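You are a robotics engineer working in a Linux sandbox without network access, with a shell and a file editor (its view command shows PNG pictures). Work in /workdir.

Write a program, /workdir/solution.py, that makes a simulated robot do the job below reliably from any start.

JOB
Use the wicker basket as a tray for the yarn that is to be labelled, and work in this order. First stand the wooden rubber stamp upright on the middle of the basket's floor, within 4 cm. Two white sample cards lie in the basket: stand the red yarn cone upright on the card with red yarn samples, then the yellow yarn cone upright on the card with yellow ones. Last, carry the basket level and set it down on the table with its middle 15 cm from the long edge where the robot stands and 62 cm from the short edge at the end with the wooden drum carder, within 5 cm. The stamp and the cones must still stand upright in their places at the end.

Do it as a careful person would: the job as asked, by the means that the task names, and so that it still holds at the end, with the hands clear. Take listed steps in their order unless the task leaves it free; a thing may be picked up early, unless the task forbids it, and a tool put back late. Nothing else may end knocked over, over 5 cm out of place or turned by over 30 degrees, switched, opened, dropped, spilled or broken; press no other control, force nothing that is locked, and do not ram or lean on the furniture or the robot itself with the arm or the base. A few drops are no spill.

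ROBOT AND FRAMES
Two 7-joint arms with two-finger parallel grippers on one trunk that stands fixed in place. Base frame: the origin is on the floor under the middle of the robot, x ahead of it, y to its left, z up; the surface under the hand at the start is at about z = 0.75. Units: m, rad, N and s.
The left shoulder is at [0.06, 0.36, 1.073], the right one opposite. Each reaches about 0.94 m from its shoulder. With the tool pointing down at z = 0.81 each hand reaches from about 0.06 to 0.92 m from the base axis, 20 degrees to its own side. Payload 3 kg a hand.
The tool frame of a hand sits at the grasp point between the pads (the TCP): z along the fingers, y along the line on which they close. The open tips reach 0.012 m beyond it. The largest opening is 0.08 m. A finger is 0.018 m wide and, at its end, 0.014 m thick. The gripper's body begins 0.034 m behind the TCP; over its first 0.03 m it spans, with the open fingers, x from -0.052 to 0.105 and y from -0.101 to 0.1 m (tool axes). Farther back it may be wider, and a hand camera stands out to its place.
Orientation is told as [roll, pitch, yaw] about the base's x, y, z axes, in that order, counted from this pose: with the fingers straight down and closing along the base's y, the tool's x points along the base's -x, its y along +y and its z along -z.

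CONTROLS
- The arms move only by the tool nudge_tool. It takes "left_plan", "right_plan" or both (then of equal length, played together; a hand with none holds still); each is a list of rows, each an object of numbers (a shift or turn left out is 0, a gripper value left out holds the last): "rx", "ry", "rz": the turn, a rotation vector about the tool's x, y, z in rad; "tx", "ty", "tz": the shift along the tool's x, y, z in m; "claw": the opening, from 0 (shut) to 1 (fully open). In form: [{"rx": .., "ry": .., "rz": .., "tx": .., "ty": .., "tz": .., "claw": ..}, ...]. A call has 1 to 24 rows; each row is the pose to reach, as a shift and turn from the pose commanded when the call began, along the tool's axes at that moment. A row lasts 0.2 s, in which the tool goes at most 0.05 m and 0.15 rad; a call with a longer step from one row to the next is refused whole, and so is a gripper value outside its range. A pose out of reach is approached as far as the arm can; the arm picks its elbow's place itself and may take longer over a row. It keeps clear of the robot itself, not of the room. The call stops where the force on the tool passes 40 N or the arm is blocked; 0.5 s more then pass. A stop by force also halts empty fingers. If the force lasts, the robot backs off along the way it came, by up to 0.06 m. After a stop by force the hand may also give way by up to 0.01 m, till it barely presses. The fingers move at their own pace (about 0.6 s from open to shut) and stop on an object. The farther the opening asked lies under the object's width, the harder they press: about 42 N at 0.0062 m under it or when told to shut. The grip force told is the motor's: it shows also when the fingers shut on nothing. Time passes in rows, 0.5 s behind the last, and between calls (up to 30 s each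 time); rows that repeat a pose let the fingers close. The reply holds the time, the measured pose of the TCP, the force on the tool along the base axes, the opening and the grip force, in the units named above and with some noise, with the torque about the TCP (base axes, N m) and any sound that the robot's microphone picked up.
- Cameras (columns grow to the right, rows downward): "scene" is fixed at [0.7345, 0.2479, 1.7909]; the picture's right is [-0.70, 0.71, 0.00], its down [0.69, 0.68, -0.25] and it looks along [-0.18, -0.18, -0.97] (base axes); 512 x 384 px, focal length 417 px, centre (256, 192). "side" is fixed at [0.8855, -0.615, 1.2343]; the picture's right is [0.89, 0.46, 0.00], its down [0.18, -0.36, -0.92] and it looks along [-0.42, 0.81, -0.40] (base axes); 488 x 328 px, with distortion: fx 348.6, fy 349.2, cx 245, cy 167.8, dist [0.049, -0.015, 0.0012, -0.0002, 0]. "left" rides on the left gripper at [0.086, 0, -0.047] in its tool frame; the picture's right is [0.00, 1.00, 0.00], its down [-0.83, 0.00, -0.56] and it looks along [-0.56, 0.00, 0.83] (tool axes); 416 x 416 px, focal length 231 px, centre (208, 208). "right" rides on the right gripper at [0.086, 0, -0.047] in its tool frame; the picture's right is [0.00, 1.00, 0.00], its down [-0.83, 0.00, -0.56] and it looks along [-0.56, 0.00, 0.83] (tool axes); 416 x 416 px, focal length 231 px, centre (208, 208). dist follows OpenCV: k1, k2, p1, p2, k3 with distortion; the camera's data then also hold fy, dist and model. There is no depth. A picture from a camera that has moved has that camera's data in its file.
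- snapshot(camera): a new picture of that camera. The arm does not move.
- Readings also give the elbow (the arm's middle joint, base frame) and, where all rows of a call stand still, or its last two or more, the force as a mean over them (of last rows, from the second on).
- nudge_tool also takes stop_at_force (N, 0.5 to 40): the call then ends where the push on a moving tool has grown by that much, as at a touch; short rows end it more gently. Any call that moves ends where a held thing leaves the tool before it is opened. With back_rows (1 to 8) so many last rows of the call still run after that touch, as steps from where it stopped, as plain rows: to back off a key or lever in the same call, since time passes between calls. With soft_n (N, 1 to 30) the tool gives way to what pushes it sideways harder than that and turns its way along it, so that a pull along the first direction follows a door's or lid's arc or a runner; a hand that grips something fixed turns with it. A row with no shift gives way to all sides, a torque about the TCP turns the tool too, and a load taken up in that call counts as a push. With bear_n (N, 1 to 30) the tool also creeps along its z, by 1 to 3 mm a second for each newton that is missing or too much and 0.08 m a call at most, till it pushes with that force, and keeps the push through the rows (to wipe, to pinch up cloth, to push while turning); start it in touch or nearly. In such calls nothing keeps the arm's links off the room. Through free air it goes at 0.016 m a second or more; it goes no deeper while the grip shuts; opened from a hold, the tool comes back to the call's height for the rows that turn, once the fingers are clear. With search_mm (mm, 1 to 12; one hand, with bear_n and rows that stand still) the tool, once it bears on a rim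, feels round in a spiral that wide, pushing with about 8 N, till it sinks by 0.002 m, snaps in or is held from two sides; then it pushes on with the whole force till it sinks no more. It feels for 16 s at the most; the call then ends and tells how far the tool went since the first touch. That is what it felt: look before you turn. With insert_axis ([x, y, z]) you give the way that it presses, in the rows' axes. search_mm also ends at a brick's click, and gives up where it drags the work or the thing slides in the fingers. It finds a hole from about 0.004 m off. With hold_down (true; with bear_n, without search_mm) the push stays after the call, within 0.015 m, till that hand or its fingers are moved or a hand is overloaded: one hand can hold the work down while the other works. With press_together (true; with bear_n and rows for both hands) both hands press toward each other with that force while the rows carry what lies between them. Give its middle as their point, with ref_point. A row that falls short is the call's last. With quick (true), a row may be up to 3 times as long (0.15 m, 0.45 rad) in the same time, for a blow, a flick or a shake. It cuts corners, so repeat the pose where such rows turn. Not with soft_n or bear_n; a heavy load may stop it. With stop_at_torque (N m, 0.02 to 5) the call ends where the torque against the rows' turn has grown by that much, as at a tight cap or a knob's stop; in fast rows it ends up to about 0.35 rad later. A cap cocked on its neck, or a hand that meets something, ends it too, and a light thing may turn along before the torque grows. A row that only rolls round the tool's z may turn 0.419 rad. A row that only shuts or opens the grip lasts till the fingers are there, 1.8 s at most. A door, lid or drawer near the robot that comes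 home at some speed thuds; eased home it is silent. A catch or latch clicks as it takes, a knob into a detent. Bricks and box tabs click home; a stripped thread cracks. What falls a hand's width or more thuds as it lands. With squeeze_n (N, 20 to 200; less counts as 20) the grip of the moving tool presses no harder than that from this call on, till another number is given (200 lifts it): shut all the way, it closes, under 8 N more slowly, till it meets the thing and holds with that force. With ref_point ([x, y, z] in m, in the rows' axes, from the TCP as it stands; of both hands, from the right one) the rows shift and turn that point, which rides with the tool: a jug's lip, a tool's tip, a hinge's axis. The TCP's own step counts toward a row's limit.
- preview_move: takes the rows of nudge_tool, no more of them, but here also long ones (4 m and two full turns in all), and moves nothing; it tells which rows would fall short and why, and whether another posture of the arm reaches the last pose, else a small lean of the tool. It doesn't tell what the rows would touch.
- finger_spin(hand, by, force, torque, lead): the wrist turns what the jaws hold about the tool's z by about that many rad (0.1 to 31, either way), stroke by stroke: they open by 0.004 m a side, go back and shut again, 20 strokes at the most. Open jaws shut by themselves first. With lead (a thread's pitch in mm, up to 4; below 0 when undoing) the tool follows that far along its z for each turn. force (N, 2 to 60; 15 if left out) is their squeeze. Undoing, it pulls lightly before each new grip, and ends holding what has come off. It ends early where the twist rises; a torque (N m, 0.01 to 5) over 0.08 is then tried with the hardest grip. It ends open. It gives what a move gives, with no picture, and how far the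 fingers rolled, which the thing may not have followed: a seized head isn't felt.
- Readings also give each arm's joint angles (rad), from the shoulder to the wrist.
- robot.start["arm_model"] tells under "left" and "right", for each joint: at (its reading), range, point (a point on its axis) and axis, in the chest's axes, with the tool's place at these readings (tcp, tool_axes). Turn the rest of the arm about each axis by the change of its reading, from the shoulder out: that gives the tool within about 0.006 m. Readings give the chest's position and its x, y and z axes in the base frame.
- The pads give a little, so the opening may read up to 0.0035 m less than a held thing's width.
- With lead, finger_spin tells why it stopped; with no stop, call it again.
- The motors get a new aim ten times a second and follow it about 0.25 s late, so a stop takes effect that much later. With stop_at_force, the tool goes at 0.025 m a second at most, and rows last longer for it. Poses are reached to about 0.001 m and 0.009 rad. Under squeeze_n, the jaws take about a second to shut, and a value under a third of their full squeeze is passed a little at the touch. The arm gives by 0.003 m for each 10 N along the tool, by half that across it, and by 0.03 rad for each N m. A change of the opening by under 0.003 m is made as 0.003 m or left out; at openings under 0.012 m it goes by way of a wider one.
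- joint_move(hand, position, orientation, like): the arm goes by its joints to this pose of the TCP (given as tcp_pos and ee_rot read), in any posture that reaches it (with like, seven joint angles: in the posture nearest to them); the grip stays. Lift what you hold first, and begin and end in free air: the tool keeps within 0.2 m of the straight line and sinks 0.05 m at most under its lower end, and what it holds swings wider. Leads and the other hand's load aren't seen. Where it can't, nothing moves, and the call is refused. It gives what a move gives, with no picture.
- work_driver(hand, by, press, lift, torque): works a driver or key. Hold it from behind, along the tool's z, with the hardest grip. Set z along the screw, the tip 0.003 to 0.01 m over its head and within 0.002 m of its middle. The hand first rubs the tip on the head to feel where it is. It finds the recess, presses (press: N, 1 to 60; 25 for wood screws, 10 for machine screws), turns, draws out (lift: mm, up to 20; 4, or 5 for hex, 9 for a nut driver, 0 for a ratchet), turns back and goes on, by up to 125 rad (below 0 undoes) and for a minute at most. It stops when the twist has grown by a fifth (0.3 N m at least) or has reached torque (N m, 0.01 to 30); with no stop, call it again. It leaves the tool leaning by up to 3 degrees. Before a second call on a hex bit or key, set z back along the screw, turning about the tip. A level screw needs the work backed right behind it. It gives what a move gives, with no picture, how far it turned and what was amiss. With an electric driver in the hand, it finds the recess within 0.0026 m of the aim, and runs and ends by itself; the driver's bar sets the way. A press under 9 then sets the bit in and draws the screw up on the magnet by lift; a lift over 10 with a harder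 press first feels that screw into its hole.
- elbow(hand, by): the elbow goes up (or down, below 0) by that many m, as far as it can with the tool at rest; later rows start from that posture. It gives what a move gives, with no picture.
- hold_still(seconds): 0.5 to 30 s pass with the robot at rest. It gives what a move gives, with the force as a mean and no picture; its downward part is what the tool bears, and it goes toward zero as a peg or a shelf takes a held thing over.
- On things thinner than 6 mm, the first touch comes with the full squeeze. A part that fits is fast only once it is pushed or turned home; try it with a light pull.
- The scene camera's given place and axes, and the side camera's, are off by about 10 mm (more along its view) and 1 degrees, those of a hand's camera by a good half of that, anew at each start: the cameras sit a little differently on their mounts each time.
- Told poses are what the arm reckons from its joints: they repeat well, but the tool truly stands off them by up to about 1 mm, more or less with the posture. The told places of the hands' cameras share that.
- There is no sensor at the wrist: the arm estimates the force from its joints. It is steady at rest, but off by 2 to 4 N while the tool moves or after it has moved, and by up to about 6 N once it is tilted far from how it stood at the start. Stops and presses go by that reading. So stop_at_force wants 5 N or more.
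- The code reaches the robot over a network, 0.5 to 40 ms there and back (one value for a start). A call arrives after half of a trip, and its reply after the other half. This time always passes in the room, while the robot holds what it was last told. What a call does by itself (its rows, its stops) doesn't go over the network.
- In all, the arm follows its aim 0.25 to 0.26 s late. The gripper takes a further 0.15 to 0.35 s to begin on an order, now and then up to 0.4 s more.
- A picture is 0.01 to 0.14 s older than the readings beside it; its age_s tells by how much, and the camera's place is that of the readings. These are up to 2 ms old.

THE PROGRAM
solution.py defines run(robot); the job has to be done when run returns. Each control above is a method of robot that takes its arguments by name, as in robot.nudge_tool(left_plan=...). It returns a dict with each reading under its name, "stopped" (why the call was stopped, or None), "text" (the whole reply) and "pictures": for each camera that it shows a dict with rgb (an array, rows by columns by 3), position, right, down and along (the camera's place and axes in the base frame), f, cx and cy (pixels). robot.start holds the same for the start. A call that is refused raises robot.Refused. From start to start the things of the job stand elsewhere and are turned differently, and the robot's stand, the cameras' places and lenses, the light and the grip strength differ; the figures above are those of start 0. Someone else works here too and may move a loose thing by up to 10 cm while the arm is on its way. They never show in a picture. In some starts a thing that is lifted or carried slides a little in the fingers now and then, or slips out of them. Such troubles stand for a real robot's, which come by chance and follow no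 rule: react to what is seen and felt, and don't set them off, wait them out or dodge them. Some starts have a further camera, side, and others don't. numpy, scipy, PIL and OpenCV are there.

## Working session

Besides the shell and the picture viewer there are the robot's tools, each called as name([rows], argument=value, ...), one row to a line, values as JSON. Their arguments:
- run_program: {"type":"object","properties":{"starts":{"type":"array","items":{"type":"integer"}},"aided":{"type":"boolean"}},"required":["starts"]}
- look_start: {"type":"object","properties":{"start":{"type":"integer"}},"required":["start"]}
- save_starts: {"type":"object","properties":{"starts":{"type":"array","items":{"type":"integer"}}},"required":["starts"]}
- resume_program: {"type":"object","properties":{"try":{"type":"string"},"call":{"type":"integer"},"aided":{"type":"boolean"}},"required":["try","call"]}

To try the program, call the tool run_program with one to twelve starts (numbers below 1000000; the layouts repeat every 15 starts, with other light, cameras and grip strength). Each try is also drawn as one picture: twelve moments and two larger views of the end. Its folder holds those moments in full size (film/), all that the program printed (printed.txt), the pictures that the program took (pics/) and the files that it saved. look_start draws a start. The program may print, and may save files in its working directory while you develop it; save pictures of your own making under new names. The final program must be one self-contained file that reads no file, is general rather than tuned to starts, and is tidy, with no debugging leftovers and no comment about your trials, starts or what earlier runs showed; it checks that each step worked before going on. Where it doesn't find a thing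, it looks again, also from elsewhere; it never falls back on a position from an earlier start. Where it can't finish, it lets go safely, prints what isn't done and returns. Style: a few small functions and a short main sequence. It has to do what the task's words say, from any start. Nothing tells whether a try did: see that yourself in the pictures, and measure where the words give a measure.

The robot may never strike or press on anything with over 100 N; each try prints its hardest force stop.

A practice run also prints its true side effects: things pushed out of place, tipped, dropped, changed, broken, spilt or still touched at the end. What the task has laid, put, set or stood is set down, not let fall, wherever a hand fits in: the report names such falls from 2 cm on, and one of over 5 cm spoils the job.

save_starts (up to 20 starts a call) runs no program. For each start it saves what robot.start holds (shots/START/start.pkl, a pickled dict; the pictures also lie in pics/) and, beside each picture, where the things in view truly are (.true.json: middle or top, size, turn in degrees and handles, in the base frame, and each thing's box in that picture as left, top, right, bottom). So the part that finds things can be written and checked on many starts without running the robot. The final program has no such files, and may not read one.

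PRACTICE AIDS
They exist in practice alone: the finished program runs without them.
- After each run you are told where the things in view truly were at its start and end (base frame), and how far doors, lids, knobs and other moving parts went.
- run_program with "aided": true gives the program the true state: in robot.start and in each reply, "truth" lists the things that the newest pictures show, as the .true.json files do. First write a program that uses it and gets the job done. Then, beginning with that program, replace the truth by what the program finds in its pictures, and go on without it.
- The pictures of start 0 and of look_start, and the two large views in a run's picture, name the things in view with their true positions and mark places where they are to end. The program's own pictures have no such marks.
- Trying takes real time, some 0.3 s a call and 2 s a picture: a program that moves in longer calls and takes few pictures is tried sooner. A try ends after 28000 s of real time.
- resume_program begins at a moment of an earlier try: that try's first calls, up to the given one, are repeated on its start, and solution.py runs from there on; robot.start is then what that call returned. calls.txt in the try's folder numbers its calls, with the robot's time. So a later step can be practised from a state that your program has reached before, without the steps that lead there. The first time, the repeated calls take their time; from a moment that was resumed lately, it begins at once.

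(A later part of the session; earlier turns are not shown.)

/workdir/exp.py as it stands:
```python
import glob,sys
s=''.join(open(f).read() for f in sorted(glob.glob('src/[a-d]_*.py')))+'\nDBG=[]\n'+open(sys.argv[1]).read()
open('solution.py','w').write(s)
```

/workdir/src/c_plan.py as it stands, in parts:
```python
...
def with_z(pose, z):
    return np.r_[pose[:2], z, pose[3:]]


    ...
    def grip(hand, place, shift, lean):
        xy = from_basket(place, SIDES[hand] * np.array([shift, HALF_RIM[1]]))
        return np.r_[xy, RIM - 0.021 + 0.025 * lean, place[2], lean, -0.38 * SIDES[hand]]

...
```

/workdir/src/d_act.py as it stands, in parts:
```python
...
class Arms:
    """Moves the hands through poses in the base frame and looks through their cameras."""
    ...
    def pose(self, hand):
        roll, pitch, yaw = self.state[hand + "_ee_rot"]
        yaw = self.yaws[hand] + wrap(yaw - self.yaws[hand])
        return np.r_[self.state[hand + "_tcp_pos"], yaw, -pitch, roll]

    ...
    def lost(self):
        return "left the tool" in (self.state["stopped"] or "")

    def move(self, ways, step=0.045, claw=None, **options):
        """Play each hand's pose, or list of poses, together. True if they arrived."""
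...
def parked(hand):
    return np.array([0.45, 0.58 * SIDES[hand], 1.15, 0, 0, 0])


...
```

```bash
cd /workdir && cat > e8.py <<'E'
def run(robot):
    a=Arms(robot); h='right'; res={}; rng=np.random.default_rng(int(robot.start['left_tcp_pos'][0]*1e4))
    def st():
        t=[t for t in a.state['truth'] if 'stamp' in t['name']][0]; return np.array(t['centre']),t['tilt']
    a.move({'left':parked('left')}); a.move({h:np.r_[0.62,-0.35,0.97,0,0,0]},claw=1)
    X=[t for t in robot.start['truth'] if 'strip' in t['name']][0]['top'][0]; M=np.array([X+0.02,-0.44]); log=open('log.txt','w',buffering=1)
    modes=[(z,40,pr) for z in (0.0445,0.048) for pr in (0.004,0.009)]
    for n in range(80):
        c,t=st(); z,sq,pr=mode=modes[n%4]; ex=rng.choice([-1,1])*rng.uniform(3,7) if n else 0; y=rng.uniform(-0.2,0.2) if n else 0.0
        if t>10: print('tipped at',n); break
        p=np.r_[c[:2]+ex/1000*np.array([np.cos(y),np.sin(y)]),0.75+z,y,0,0]
        if n==0: a.move({h:[with_z(p,0.97),with_z(p,0.85)]})
        a.move({h:with_z(a.pose(h),0.85)},claw=1); a.move({h:[with_z(p,0.85),with_z(p,0.81),p]},claw=1); zz=a.pose(h)[2]; a.grip([h],0,squeeze_n=sq); o1=a.state[h+'_opening']; s1=(a.pose(h)[:3]-st()[0])[0]*1000
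        P=lambda dx,dy=0,zz=0.85:np.r_[M+[dx,dy],zz,y,0,0]
        a.move({h:[with_z(p,0.85),P(0.05,0.06),P(-0.04),P(0.05,-0.06),P(0),P(0,0,0.803)]})
        if a.lost():
            res.setdefault(mode,[]).append(f'LOST({s1:.0f},{o1*1000:.0f})'); print(n,mode,'LOST',ex,o1,a.pose(h),st(),file=log); a.move({h:with_z(a.pose(h),0.86)},claw=1); c,t=st(); a.move({h:np.r_[c[:2],0.86,0,0,0]}); continue
        sl=(a.pose(h)[:3]-st()[0])[0]*1000
        a.move({h:P(0,0,0.783)},step=0.003,stop_at_force=6); c=st()[0]; o=a.state[h+'_opening']; f0=a.state[h+'_contact_force'][2]; z0=a.pose(h)[2]
        a.move({h:a.pose(h)-[0,0,pr,0,0,0]},claw=(o+0.009)/0.08); f=a.state[h+'_contact_force'][2]; d1=np.linalg.norm(st()[0]-c)*1000
        a.grip([h],0.8); d=np.linalg.norm(st()[0]-c)*1000
        print(n,mode,'ex %.1f zz %.4f o %.1f %.1f slide %.1f %.1f z %.4f f %.0f %.0f d %.0f %.0f'%(ex,zz,o1*1000,o*1000,s1,sl,z0,f0,f,d1,d),st()[1],file=log)
        res.setdefault(mode,[]).append(f'{d:.0f}'+('' if o<0.016 else 'u')+(f'@{sl:.0f}' if d>6 else ''))
        for k in range(4):
            if d<10: break
            a.move({h:a.pose(h)+[0,0,0.006,0,0,0]}); a.grip([h],0.3); c=st()[0]; a.move({h:with_z(a.pose(h),0.784)}); a.grip([h],0.8); d=np.linalg.norm(st()[0]-c)*1000; print('   retry',d,a.state[h+'_contact_force'],file=log)
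    for k,v in res.items(): print(k,*v)
E
python3 exp.py e8.py
```

```text
(no output)
```

run_program(starts=[221,212,204], aided=true)

```text
start 221: the program ran to its end; ended at 85 s after 51 calls; force stops 0; side effects: stamp tipped; picture: runs/038_start221/film.png
truly, at the start (base frame, m): rubber stamp middle [0.61, -0.332, 0.789], turned 87.0 degrees; wicker basket middle [0.679, 0.304, 0.815], turned 91.0 degrees; red yarn cone middle [0.735, -0.102, 0.825], turned -73.0 degrees; red yarn sample card middle [0.678, 0.399, 0.759], turned 1.0 degrees; yellow yarn cone middle [0.581, -0.19, 0.825], turned -155.0 degrees; yellow yarn sample card middle [0.68, 0.209, 0.759], turned 1.0 degrees; pine table front strip top [0.67, 0.05, 0.75], turned -90.0 degrees; wide shed stick middle [0.845, -0.335, 0.754], turned -90.0 degrees
truly, at the end (base frame, m): rubber stamp middle [0.696, -0.571, 0.773], turned -128.0 degrees; wicker basket middle [0.679, 0.304, 0.815], turned 91.0 degrees; red yarn cone middle [0.735, -0.102, 0.825], turned -73.0 degrees; red yarn sample card middle [0.678, 0.399, 0.759], turned 1.0 degrees; yellow yarn cone middle [0.581, -0.19, 0.825], turned -155.0 degrees; yellow yarn sample card middle [0.68, 0.209, 0.759], turned 1.0 degrees; pine table front strip top [0.67, 0.05, 0.75], turned -90.0 degrees; roll of raw wool middle [0.845, -0.55, 0.76], turned -98.0 degrees; roll of raw wool middle [0.902, -0.558, 0.76], turned -92.0 degrees; roll of raw wool middle [0.959, -0.55, 0.76], turned -86.0 degrees; wide shed stick middle [0.845, -0.335, 0.754], turned -90.0 degrees; waxing sponge middle [0.94, -0.42, 0.764]; roll of raw wool middle [1.016, -0.558, 0.76], turned -80.0 degrees; licker-in roller middle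 [0.986, -0.778, 0.829], turned to 0.0 degrees (shut 0.0, open 360.0); open tin of beeswax middle [1.06, -0.45, 0.76], turned -90.0 degrees; sanding block middle [0.94, -0.27, 0.765], turned -86.0 degrees
truly, parts that move: licker-in roller turns from 0 (shut) to 360 (open) degrees: 0 at the start, 0 to 0 on the way, 0 at the end
tipped at 7
(0.0445, 40, 0.004) 4 1
(0.0445, 40, 0.009) 1 1
(0.048, 40, 0.004) 2 LOST(-4,19)
(0.048, 40, 0.009) 0

start 212: the program ran to its end; ended at 973 s after 591 calls; force stops 0; side effects: stamp is still touched; picture: runs/038_start212/film.png
truly, at the start (base frame, m): rubber stamp middle [0.699, -0.354, 0.789], turned -105.0 degrees; wicker basket middle [0.718, 0.304, 0.815], turned -85.0 degrees; red yarn cone middle [0.739, -0.111, 0.825], turned 49.0 degrees; red yarn sample card middle [0.726, 0.209, 0.759], turned -175.0 degrees; yellow yarn cone middle [0.589, -0.231, 0.825], turned -63.0 degrees; yellow yarn sample card middle [0.71, 0.398, 0.759], turned -175.0 degrees; pine table front strip top [0.67, 0.05, 0.75], turned -90.0 degrees
truly, at the end (base frame, m): rubber stamp middle [0.699, -0.439, 0.789], turned -107.0 degrees; wicker basket middle [0.718, 0.304, 0.815], turned -85.0 degrees; red yarn cone middle [0.739, -0.111, 0.825], turned 49.0 degrees; red yarn sample card middle [0.726, 0.209, 0.759], turned -175.0 degrees; yellow yarn cone middle [0.589, -0.231, 0.825], turned -63.0 degrees; yellow yarn sample card middle [0.71, 0.398, 0.759], turned -175.0 degrees; pine table front strip top [0.67, 0.05, 0.75], turned -90.0 degrees; wide shed stick middle [0.845, -0.335, 0.754], turned -90.0 degrees; roll of raw wool middle [0.845, -0.55, 0.76], turned -98.0 degrees; roll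 of raw wool middle [0.902, -0.558, 0.76], turned -92.0 degrees; waxing sponge middle [0.94, -0.42, 0.764]; roll of raw wool middle [0.959, -0.55, 0.76], turned -86.0 degrees; sanding block middle [0.94, -0.27, 0.765], turned -86.0 degrees; roll of raw wool middle [1.016, -0.558, 0.76], turned -80.0 degrees; open tin of beeswax middle [1.06, -0.45, 0.76], turned -90.0 degrees; thread spool middle [1.085, -0.54, 0.771], turned -90.0 degrees
(0.0445, 40, 0.004) 0 1 0 21@5 0 24@6 24@6 24@6 4 1 0 0 0 1 1 0 1 24@5 0 1
(0.0445, 40, 0.009) 0 1 4 0 0 0 1 1 0 0 1 3 1 0 0 0 0 1 1 1
(0.048, 40, 0.004) 1 3 0 4 4 0 0 4 0 25@4 0 0 1 2 1 23@3 0 0 4 0
(0.048, 40, 0.009) 0 1 0 1 1 1 0 0 1 1 0 1 0 0 0 1 0 0 0 1

start 204: the program ran to its end; ended at 379 s after 227 calls; force stops 0; side effects: stamp is still touched; picture: runs/038_start204/film.png
truly, at the start (base frame, m): rubber stamp middle [0.629, -0.253, 0.789], turned -34.0 degrees; wicker basket middle [0.69, 0.2, 0.815], turned -90.0 degrees; red yarn cone middle [0.776, -0.092, 0.825], turned 28.0 degrees; red yarn sample card middle [0.69, 0.105, 0.759], turned 180.0 degrees; yellow yarn cone middle [0.586, -0.09, 0.825], turned 83.0 degrees; yellow yarn sample card middle [0.69, 0.295, 0.759], turned 180.0 degrees; pine table front strip top [0.67, 0.05, 0.75], turned -90.0 degrees
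truly, at the end (base frame, m): rubber stamp middle [0.685, -0.44, 0.791], turned -21.0 degrees; wicker basket middle [0.69, 0.2, 0.815], turned -90.0 degrees; red yarn cone middle [0.776, -0.092, 0.825], turned 28.0 degrees; red yarn sample card middle [0.69, 0.105, 0.759], turned 180.0 degrees; yellow yarn cone middle [0.586, -0.09, 0.825], turned 83.0 degrees; yellow yarn sample card middle [0.69, 0.295, 0.759], turned 180.0 degrees; pine table front strip top [0.67, 0.05, 0.75], turned -90.0 degrees; wide shed stick middle [0.845, -0.335, 0.754], turned -90.0 degrees; roll of raw wool middle [0.845, -0.55, 0.76], turned -98.0 degrees; roll of raw wool middle [0.902, -0.558, 0.76], turned -92.0 degrees; waxing sponge middle [0.94, -0.42, 0.764]; roll of raw wool middle [0.959, -0.55, 0.76], turned -86.0 degrees; sanding block middle [0.94, -0.27, 0.765], turned -86.0 degrees; roll of raw wool middle [1.016, -0.558, 0.76], turned -80.0 degrees; open tin of beeswax middle [1.06, -0.45, 0.76], turned -90.0 degrees; thread spool middle [1.085, -0.54, 0.771], turned -90.0 degrees
tipped at 31
(0.0445, 40, 0.004) 0 0 23@6 1 5 1 1 0
(0.0445, 40, 0.009) 1 1 2 0 1 1 1 1
(0.048, 40, 0.004) 0 5u 0 3 0 2u 2 23@7
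(0.048, 40, 0.009) 7@-4 1 LOST(-7,19) 0u 4u 1 5
```

```bash
cd /workdir && cat runs/038_start221/log.txt; tail -14 runs/038_start204/log.txt; sed -i 's/modes=\[.*/modes=[(0.0445,40,0.009),(0.0445,40,0.011)]*2/; s/rng.uniform(3,7)/rng.uniform(0,7)/; s/range(80)/range(70)/' e8.py; python3 exp.py e8.py
```

```text
0 (0.0445, 40, 0.004) ex 0.0 zz 0.7946 o 15.9 15.4 slide 0.0 1.0 z 0.7960 f 1 6 d 1 4 0
1 (0.0445, 40, 0.009) ex -4.2 zz 0.7947 o 14.6 14.6 slide -4.2 -4.2 z 0.7940 f 1 16 d 2 1 0
2 (0.048, 40, 0.004) ex -4.5 zz 0.7989 o 19.2 15.1 slide -4.2 -3.3 z 0.7946 f 2 9 d 0 2 0
3 (0.048, 40, 0.009) ex 6.5 zz 0.7981 o 14.6 14.6 slide 7.2 6.6 z 0.7939 f 2 18 d 0 0 0
4 (0.0445, 40, 0.004) ex 5.0 zz 0.7952 o 15.7 14.6 slide 4.1 4.2 z 0.7944 f 0 7 d 1 1 0
5 (0.0445, 40, 0.009) ex 5.8 zz 0.7955 o 15.4 14.6 slide 6.4 6.7 z 0.7939 f 1 17 d 2 1 0
6 (0.048, 40, 0.004) LOST -3.7829842963098486 0.0189 [ 0.6931 -0.4434  0.85    0.185   0.006   0.002 ] (array([ 0.701, -0.564,  0.778]), 98)
18 (0.048, 40, 0.004) ex 6.4 zz 0.7984 o 17.5 15.2 slide 7.1 6.8 z 0.7943 f 1 7 d 0 0 0
19 (0.048, 40, 0.009) ex -5.6 zz 0.7984 o 18.6 18.2 slide -5.7 -5.5 z 0.7980 f 1 9 d 4 4 0
20 (0.0445, 40, 0.004) ex 3.2 zz 0.7947 o 15.6 14.4 slide 3.5 3.6 z 0.7938 f 1 8 d 1 1 0
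21 (0.0445, 40, 0.009) ex 4.5 zz 0.7945 o 14.4 14.4 slide 4.9 4.7 z 0.7942 f 1 17 d 1 1 0
22 (0.048, 40, 0.004) ex 3.2 zz 0.7984 o 19.0 16.7 slide 3.4 3.9 z 0.7977 f -1 -0 d 2 2 0
23 (0.048, 40, 0.009) ex -3.3 zz 0.7981 o 18.6 14.4 slide -3.1 -6.3 z 0.7938 f 0 16 d 1 1 0
24 (0.0445, 40, 0.004) ex -5.2 zz 0.7945 o 14.4 14.4 slide -5.5 -6.0 z 0.7939 f -0 6 d 1 1 0
25 (0.0445, 40, 0.009) ex -3.5 zz 0.7948 o 15.6 15.2 slide -2.5 -2.9 z 0.7946 f 1 15 d 1 1 0
26 (0.048, 40, 0.004) ex 4.0 zz 0.7979 o 18.2 14.4 slide 3.7 3.4 z 0.7954 f 1 4 d 2 2 0
27 (0.048, 40, 0.009) ex -5.1 zz 0.7985 o 18.2 14.4 slide -3.9 -6.7 z 0.7960 f 1 11 d 5 5 0
28 (0.0445, 40, 0.004) ex -3.7 zz 0.7950 o 16.0 14.4 slide -3.6 -3.1 z 0.7940 f 0 6 d 0 0 0
29 (0.0445, 40, 0.009) ex 4.5 zz 0.7946 o 15.2 14.4 slide 4.1 3.9 z 0.7940 f 2 18 d 1 1 0
30 (0.048, 40, 0.004) ex 6.7 zz 0.7980 o 14.4 14.4 slide 6.9 6.7 z 0.7940 f 1 8 d 4 23 0
   retry 1.0000000000000009 [1.1, 1.2, 0.7]
```

run_program(starts=[221,204,210], aided=true)

```text
start 221: the program ran to its end; ended at 279 s after 163 calls; force stops 0; side effects: stamp tipped; picture: runs/039_start221/film.png
truly, at the start (base frame, m): rubber stamp middle [0.61, -0.332, 0.789], turned 87.0 degrees; wicker basket middle [0.679, 0.304, 0.815], turned 91.0 degrees; red yarn cone middle [0.735, -0.102, 0.825], turned -73.0 degrees; red yarn sample card middle [0.678, 0.399, 0.759], turned 1.0 degrees; yellow yarn cone middle [0.581, -0.19, 0.825], turned -155.0 degrees; yellow yarn sample card middle [0.68, 0.209, 0.759], turned 1.0 degrees; pine table front strip top [0.67, 0.05, 0.75], turned -90.0 degrees; wide shed stick middle [0.845, -0.335, 0.754], turned -90.0 degrees
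truly, at the end (base frame, m): rubber stamp middle [0.734, -0.276, 0.773], turned -69.0 degrees; wicker basket middle [0.679, 0.304, 0.815], turned 91.0 degrees; red yarn cone middle [0.735, -0.102, 0.825], turned -73.0 degrees; red yarn sample card middle [0.678, 0.399, 0.759], turned 1.0 degrees; yellow yarn cone middle [0.581, -0.19, 0.825], turned -155.0 degrees; yellow yarn sample card middle [0.68, 0.209, 0.759], turned 1.0 degrees; pine table front strip top [0.67, 0.05, 0.75], turned -90.0 degrees; wide shed stick middle [0.845, -0.335, 0.754], turned -90.0 degrees; sanding block middle [0.94, -0.27, 0.765], turned -86.0 degrees; waxing sponge middle [0.94, -0.42, 0.764]; roll of raw wool middle [0.845, -0.55, 0.76], turned -98.0 degrees; roll of raw wool middle [0.902, -0.558, 0.76], turned -92.0 degrees; roll of raw wool middle [0.959, -0.55, 0.76], turned -86.0 degrees; open tin of beeswax middle [1.06, -0.45, 0.76], turned -90.0 degrees; roll of raw wool middle [1.016, -0.558, 0.76], turned -80.0 degrees; warp thread middle [1.075, -0.028, 0.773]
tipped at 23
(0.0445, 40, 0.009) 1 0 0 1 0 0 0 1 1 1 0 LOST(-4,16)
(0.0445, 40, 0.011) 1 0 0 1 0 0 1 1 1 0 1

start 204: the program ran to its end; ended at 738 s after 422 calls; force stops 0; side effects: stamp tipped; picture: runs/039_start204/film.png
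truly, at the start (base frame, m): rubber stamp middle [0.629, -0.253, 0.789], turned -34.0 degrees; wicker basket middle [0.69, 0.2, 0.815], turned -90.0 degrees; red yarn cone middle [0.776, -0.092, 0.825], turned 28.0 degrees; red yarn sample card middle [0.69, 0.105, 0.759], turned 180.0 degrees; yellow yarn cone middle [0.586, -0.09, 0.825], turned 83.0 degrees; yellow yarn sample card middle [0.69, 0.295, 0.759], turned 180.0 degrees; pine table front strip top [0.67, 0.05, 0.75], turned -90.0 degrees
truly, at the end (base frame, m): rubber stamp middle [0.611, -0.531, 0.765], turned -1.0 degrees; wicker basket middle [0.69, 0.2, 0.815], turned -90.0 degrees; red yarn cone middle [0.776, -0.092, 0.825], turned 28.0 degrees; red yarn sample card middle [0.69, 0.105, 0.759], turned 180.0 degrees; yellow yarn cone middle [0.586, -0.09, 0.825], turned 83.0 degrees; yellow yarn sample card middle [0.69, 0.295, 0.759], turned 180.0 degrees; pine table front strip top [0.67, 0.05, 0.75], turned -90.0 degrees; roll of raw wool middle [0.845, -0.55, 0.76], turned -98.0 degrees; roll of raw wool middle [0.902, -0.558, 0.76], turned -92.0 degrees; wide shed stick middle [0.845, -0.335, 0.754], turned -90.0 degrees; waxing sponge middle [0.94, -0.42, 0.764]; roll of raw wool middle [0.959, -0.55, 0.76], turned -86.0 degrees; roll of raw wool middle [1.016, -0.558, 0.76], turned -80.0 degrees; sanding block middle [0.94, -0.27, 0.765], turned -86.0 degrees
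tipped at 60
(0.0445, 40, 0.009) 1 4 1 1 1 1 1 1 1 2 1 1 1 1 1 4 0 1 4 1 5 1 1 1 1 2 0 6@-4 1 1
(0.0445, 40, 0.011) 2 1 2 1 1 1 1 2 2 1 1 1 1 1 1 1 1 1 1 2 1 1 1 1 1 1 0 2 1 LOST(-2,16)

start 210: the program ran to its end; ended at 841 s after 492 calls; force stops 0; side effects: none; picture: runs/039_start210/film.png
truly, at the start (base frame, m): rubber stamp middle [0.732, -0.18, 0.789], turned 39.0 degrees; wicker basket middle [0.69, 0.3, 0.815], turned -90.0 degrees; red yarn cone middle [0.762, -0.071, 0.825], turned -86.0 degrees; red yarn sample card middle [0.69, 0.205, 0.759], turned 180.0 degrees; yellow yarn cone middle [0.606, -0.095, 0.825], turned 97.0 degrees; yellow yarn sample card middle [0.69, 0.395, 0.759], turned 180.0 degrees; pine table front strip top [0.67, 0.15, 0.75], turned -90.0 degrees
truly, at the end (base frame, m): rubber stamp middle [0.734, -0.396, 0.789], turned 37.0 degrees; wicker basket middle [0.69, 0.3, 0.815], turned -90.0 degrees; red yarn cone middle [0.762, -0.071, 0.825], turned -87.0 degrees; red yarn sample card middle [0.69, 0.205, 0.759], turned 180.0 degrees; yellow yarn cone middle [0.606, -0.095, 0.825], turned 97.0 degrees; yellow yarn sample card middle [0.69, 0.395, 0.759], turned 180.0 degrees; pine table front strip top [0.67, 0.15, 0.75], turned -90.0 degrees; roll of raw wool middle [0.845, -0.45, 0.76], turned -98.0 degrees; roll of raw wool middle [0.902, -0.458, 0.76], turned -92.0 degrees; wide shed stick middle [0.845, -0.235, 0.754], turned -90.0 degrees; waxing sponge middle [0.94, -0.32, 0.764]; roll of raw wool middle [0.959, -0.45, 0.76], turned -86.0 degrees; roll of raw wool middle [1.016, -0.458, 0.76], turned -80.0 degrees; sanding block middle [0.94, -0.17, 0.765], turned -86.0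 degrees; open tin of beeswax middle [1.06, -0.35, 0.76], turned -90.0 degrees; thread spool middle [1.085, -0.44, 0.771], turned -90.0 degrees
truly, parts that move: licker-in roller turns from 0 (shut) to 360 (open) degrees: 0 at the start, 0 to 0 on the way, 0 at the end
(0.0445, 40, 0.009) 1 1 1 1 1 1 1 1 1 0 1 1 1 1 1 0 1 0 1 0 1 0 1 1 1 0 1 1 0 0 1 1 0 1 0
(0.0445, 40, 0.011) 1 1 1 0 1 1 1 1 2 1 1 1 1 1 1 5 1 1 0 1 1 1 1 1 1 1 1 1 1 2 1 1 1 1 LOST(-2,15)
```

```bash
cd /workdir && cat src/a_head.py && cat src/c_plan.py
```

```text
"""Load the wicker basket with the stamp and the two yarn cones, then carry it to its place.

The hand cameras find everything: pictures from a few nearby places give a height map, to
which the known shapes are fitted. Each round looks at the table, does the first step that
is still open and leaves it to the next look to confirm it.

A hand pose is [x, y, z, yaw, lean, roll]; a thing's pose is [x, y, z, yaw, tilt] of its
foot; the basket's pose is [x, y, yaw], with yaw 0 when its long side lies along y.
"""
from collections import namedtuple
from itertools import product, takewhile

import cv2
import numpy as np
from scipy.ndimage import maximum_filter1d
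from scipy.sparse.csgraph import dijkstra
from scipy.spatial.transform import Rotation

TABLE, FLOOR, RIM = 0.75, 0.758, 0.88       # heights: table top, basket floor, basket rim
HALF_RIM = np.array([0.118, 0.173])         # from the basket's middle to its rim's centre line
WALL_WIDTHS = (0.007, 0.022)                # openings that tell a sound grip on its wall
HALF_CARD = np.array([0.064, 0.038])
FROM_CORNER = np.array([0.15, 0.62])        # the basket's goal, from the corner by the carder

Kind = namedtuple("Kind", [
    "outline",      # (height, radius) pairs
    "least",        # the lowest score that counts as a match with the height map
    "overshoot",    # how much too far off a slanting look places it
    "grip",         # height of the TCP over its foot
    "widths",       # the openings that tell a sound grip
    "leans",        # those of the hand, in degrees, at which the grip holds well
    "slack"])       # how far from its place it may stand
CONE = Kind(np.array([(0, .029), (.02, .036), (.128, .02), (.131, .013), (.15, .012)]),
            least=0.18, overshoot=0, grip=0.122, widths=(0.032, 0.058), leans=range(-70, 71, 10), slack=0.02)
KNOB = Kind(np.array([(0, .035), (.024, .035), (.025, .01), (.048, .009), (.06, .015), (.078, .011)]),
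            least=0.3, overshoot=0.002, grip=0.048, widths=(0.009, 0.026), leans=[0], slack=0.03)
STAMP, RED, YELLOW = "stamp", "red cone", "yellow cone"
KINDS = {STAMP: KNOB, RED: CONE, YELLOW: CONE}      # in the order of the job
LYING = np.radians(98)                              # tilt of a cone that lies on its side

SIDES = {"left": 1, "right": -1}
CELL, MAP_CORNER, MAP_SIZE = 0.003, np.array([0.3, -0.8]), (240, 540)

LOOKOUTS = [(0.63, 0.3, -0.17), (0.66, 0.45, 0.0), (0.66, 0.15, -0.35), (0.58, 0.35, -0.1)]   # x, left y, right y

HOVER = 0.96                                # an empty hand clears everything at this height
REACH = 0.714                               # from shoulder to wrist
RELAY_COST = 1.0                            # of setting a thing down on the way
ROUNDS = 25                                 # of looking and acting, at the most

View = namedtuple("View", "matrix eye rgb")
Scene = namedtuple("Scene", "corner basket things")


class Missed(Exception):
    """The hands didn't get hold of a thing; they are empty, and a new look may help."""


class Stuck(Exception):
    """The job can't be taken any further."""


# ---------------------------------------------------------------- geometry

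def wrap(angle):
    return (angle + np.pi) % (2 * np.pi) - np.pi


def turn(yaw, tilt=0.0):
    return Rotation.from_euler("ZY", [yaw, tilt]).as_matrix()


def grid(*axes):
    return np.stack(np.meshgrid(*axes, indexing="ij"), axis=-1)


def span(low, high, step):
    return np.linspace(low, high, int(np.ceil((high - low) / step - 1e-6)) + 1)


def at_height(xy, z):
    return np.concatenate([xy, np.full(xy.shape[:-1] + (1,), z)], axis=-1)


def from_basket(basket, xy):
    return basket[:2] + xy @ turn(basket[2])[:2, :2].T


def to_basket(basket, xy):
    return (xy - basket[:2]) @ turn(basket[2])[:2, :2]


def outside_rim(basket, xy):
    """Signed distance from the centre line of the rim, a rectangle with round corners."""
    over = np.abs(to_basket(basket, xy)) - HALF_RIM + 0.02
    return np.linalg.norm(np.maximum(over, 0), axis=-1) + np.minimum(over.max(axis=-1), 0) - 0.02


def ground(basket, xy):
    return FLOOR if outside_rim(basket, xy) < 0 else TABLE


def outside_thing(kind, pose, points):
    """Signed distance of points from a thing, roughly."""
    local = (points - pose[:3]) @ turn(*pose[3:])
    z, radius = local[..., 2], np.linalg.norm(local[..., :2], axis=-1)
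    return np.max([radius - np.interp(z, *kind.outline.T), z - kind.outline[-1, 0], -z], axis=0)


def solid(kind, step):
    """Points that fill a thing standing at the origin."""
    across = span(-0.036, 0.036, step)
    points = grid(across, across, span(0, kind.outline[-1, 0], step)).reshape(-1, 3)
    return points[outside_thing(kind, np.zeros(5), points) <= 0]


# ---------------------------------------------------------------- planning

def box(*sides):
    return grid(*[span(low, high, 0.016) for low, high in sides]).reshape(-1, 3)


HAND = np.vstack([box((-.032, .032), (-.103, .103), (-.12, -.034)),      # in the tool's axes
                  box((-.054, .106), (-.02, .02), (-.075, -.032)),
                  box((-.009, .009), (.04, .055), (-.034, .012)),
                  box((-.009, .009), (-.055, -.04), (-.034, .012))])


def tool_axes(pose):
    return Rotation.from_euler("ZYX", pose[3:] * [1, -1, 1]).as_matrix() * [-1, 1, -1]


def with_z(pose, z):
    return np.r_[pose[:2], z, pose[3:]]


def hover(pose):
    return with_z(pose, HOVER - (HAND @ tool_axes(pose)[2]).min())


def shoulder(hand):
    return np.array([0.06, 0.36 * SIDES[hand], 1.073])


def wrist(hand, pose):
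    along = tool_axes(pose)[:, 2]
    flange = pose[:3] - 0.207 * along
    outward = np.cross(np.cross(along, flange - shoulder(hand)), along)
    return flange - 0.088 * outward / np.linalg.norm(outward)


def reach(hand, *poses):
    return max(np.linalg.norm(wrist(hand, pose) - shoulder(hand)) for pose in poses)


def room(scene, points):
    """Distance of each point from the nearest of the basket's walls and the things."""
    z, side = points[..., 2], outside_rim(scene.basket, points[..., :2])
    wall = np.max([side - 0.008, -side - np.interp(z, [FLOOR, RIM], [0.028, 0.008]), z - RIM], axis=0)
    return np.min([wall] + [outside_thing(KINDS[name], pose, points)
                            for name, pose in scene.things.items()], axis=0)


def rated_pose(scene, hand, point, yaw, lean):
    """The hand's pose with a cost for its strain and tightness; infinite where it won't do."""
    radial = np.arctan2(*(point - shoulder(hand))[1::-1])
    twist = wrap((yaw - radial) * SIDES[hand] + 0.8) - 0.8
    pose = np.r_[point, radial + twist * SIDES[hand], lean, 0]
    far = reach(hand, pose, with_z(pose, point[2] + 0.15))
    if far > REACH or not -3.32 < twist < 1.75:
        return np.inf, pose
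    body, joint = point + HAND @ tool_axes(pose).T, wrist(hand, pose)
    arm = np.array([point - 0.17 * tool_axes(pose)[:, 2], joint, 0.8 * joint + 0.2 * shoulder(hand)])
    gap = min(room(scene, body).min(), room(scene, arm).min() - 0.06, body[:, 2].min() - TABLE + 0.005)
    stretched, cramped = max(0, far - 0.69), max(0, 0.55 - far) * max(0, lean - 0.7)
    cost = 0.1 * abs(twist) + 0.75 * abs(lean) + 40 * max(0, 0.025 - gap) + 30 * stretched + 20 * cramped
    return (cost if gap > 0.008 else np.inf), pose


def grip_point(kind, pose):
    return pose[:3] + kind.grip * turn(*pose[3:])[:, 2]


def grips(scene, kind, pose):
    """All rated grips on a thing, by hand and by the lean that they have once it is upright."""
    point, (yaw, tilt) = grip_point(kind, pose), pose[3:]
    found = {}
    for hand, lean in product(SIDES, np.radians(kind.leans)):
        turns = ([(yaw, lean - tilt), (yaw + np.pi, lean + tilt)] if tilt else
                 [(scene.basket[2] + angle, lean) for angle in np.radians(range(0, 360, 10))])
        rated = [rated_pose(scene, hand, point, *t) for t in turns if abs(t[1]) < 1.25]
        found[hand, lean] = [grip for grip in rated if grip[0] < np.inf]
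    return found


def best_leg(picks, places):
    """Cost, hand, pick and place of the cheapest move that stays within reach on the way."""
    legs = [(cost_a + cost_b + 0.12 * abs(a[3] - b[3]), key[0], a, b)
            for key in picks for (cost_a, a), (cost_b, b) in product(picks[key], places[key])]
    for cost, hand, a, b in sorted(legs, key=lambda leg: leg[0]):
        if reach(hand, *np.linspace(a, b, 7) + [0, 0, 0.16, 0, 0, 0]) < REACH:
            return cost, hand, a, b
    return (np.inf,)


def plan_move(scene, kind, pose, target):
    """Hand, pick and place: to the target, or else to a free spot on the table on the way."""
    picks, places = grips(scene, kind, pose), grips(scene, kind, np.r_[target, FLOOR, 0, 0])
    legs = [(np.inf,) if pose[4] else best_leg(picks, places)]
    spots = grid(scene.corner[0] + span(0.065, 0.185, 0.04), span(-0.3, 0.15, 0.025)).reshape(-1, 2)
    free = (room(scene, at_height(spots, TABLE + 0.02)) > 0.06) & (outside_rim(scene.basket, spots) > 0)
    for xy in spots[free] if legs[0][0] > RELAY_COST + 0.5 else []:
        stops = grips(scene, kind, np.r_[xy, TABLE, 0, 0])
        cost, *leg = best_leg(picks, stops)
        legs.append((cost + best_leg(stops, places)[0] + RELAY_COST, *leg))
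    return min(legs, key=lambda leg: leg[0])[1:]


def floor_plan(scene, start, end):
    """Corners of a short way that keeps over the table and, where it can, off other things."""
    xy = MAP_CORNER + CELL * grid(*map(np.arange, MAP_SIZE))
    behind = xy[..., 0] - scene.corner[0]
    risk = (np.clip((0.05 - room(scene, at_height(xy, FLOOR + 0.02))) / 0.04, 0, 1)
            + 3 * np.clip((0.07 - behind) / 0.05, 0, 1) * (outside_rim(scene.basket, xy) > 0)
            + (xy[..., 0] > max(scene.corner[0] + 0.26, start[0] + 0.02, end[0] + 0.07)))
    low, high = np.minimum(start, end) - 0.09, np.maximum(start, end) + 0.09
    nodes = np.vstack([start, end, grid(*map(span, low, high, (0.015, 0.04))).reshape(-1, 2)])
    steps = nodes[None] - nodes[:, None]
    mean_risk = np.mean([risk[cells(nodes[:, None] + t * steps)] for t in np.linspace(0, 1, 30)], axis=0)
    costs = np.linalg.norm(steps, axis=-1) * (1 + 6 * mean_risk) + 0.02
    onward, way = dijkstra(costs, indices=1, return_predecessors=True)[1], [0]
    while way[-1] != 1:
        way.append(onward[way[-1]])
    return nodes[way]


def along(corners, start, end):
    """Evenly spaced poses from `start` to `end` by way of these corners."""
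    marks = np.r_[0, np.cumsum(np.linalg.norm(np.diff(corners, axis=0), axis=1) + 1e-6)]
    steps = np.linspace(0, marks[-1], int(marks[-1] / 0.04) + 3)
    way = np.linspace(start, end, len(steps))
    way[:, :2] = np.transpose([np.interp(steps, marks, column) for column in corners.T])
    return way


def carry_way(scene, hand, load, start, end):
    """Hand poses from over `start` to over `end`, no higher than hand and load need to be."""
    way = along(floor_plan(scene, start[:2], end[:2]), start, end)
    if reach(hand, *way + [0, 0, 0.16, 0, 0, 0]) > REACH:
        way = along(np.array([start[:2], end[:2]]), start, end)
    for pose in way:
        body = np.vstack([HAND, load]) @ tool_axes(pose).T
        pose[2] = FLOOR + 0.05 - body[:, 2].min()
        while room(scene, pose[:3] + body - [0, 0, 0.015]).min() < 0.015:
            pose[2] += 0.005
    need = maximum_filter1d(way[:, 2], 3)
    way[:, 2] = np.minimum(np.maximum.accumulate(need), np.maximum.accumulate(need[::-1])[::-1])
    return way


def rim_grips(basket, end):
    """Poses of both hands on the short sides, in line with the middle and within reach."""
    def grip(hand, place, shift, lean):
        xy = from_basket(place, SIDES[hand] * np.array([shift, HALF_RIM[1]]))
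        return np.r_[xy, RIM - 0.021 + 0.025 * lean, place[2], lean, -0.38 * SIDES[hand]]

    def cost(choice):
        shift, *leans = choice
        far = max(reach(hand, grip(hand, place, shift, lean) + [0, 0, 0.05, 0, 0, 0])
                  for hand, lean in zip(SIDES, leans) for place in (basket, end))
        return abs(shift) + np.sum(np.square(leans)) + 20 * max(0, far - 0.695)

    shift, *leans = min(product(span(-0.06, 0.06, 0.02), *[span(0, 0.5, 0.1)] * 2), key=cost)
    return {hand: grip(hand, basket, shift, lean) for hand, lean in zip(SIDES, leans)}
```

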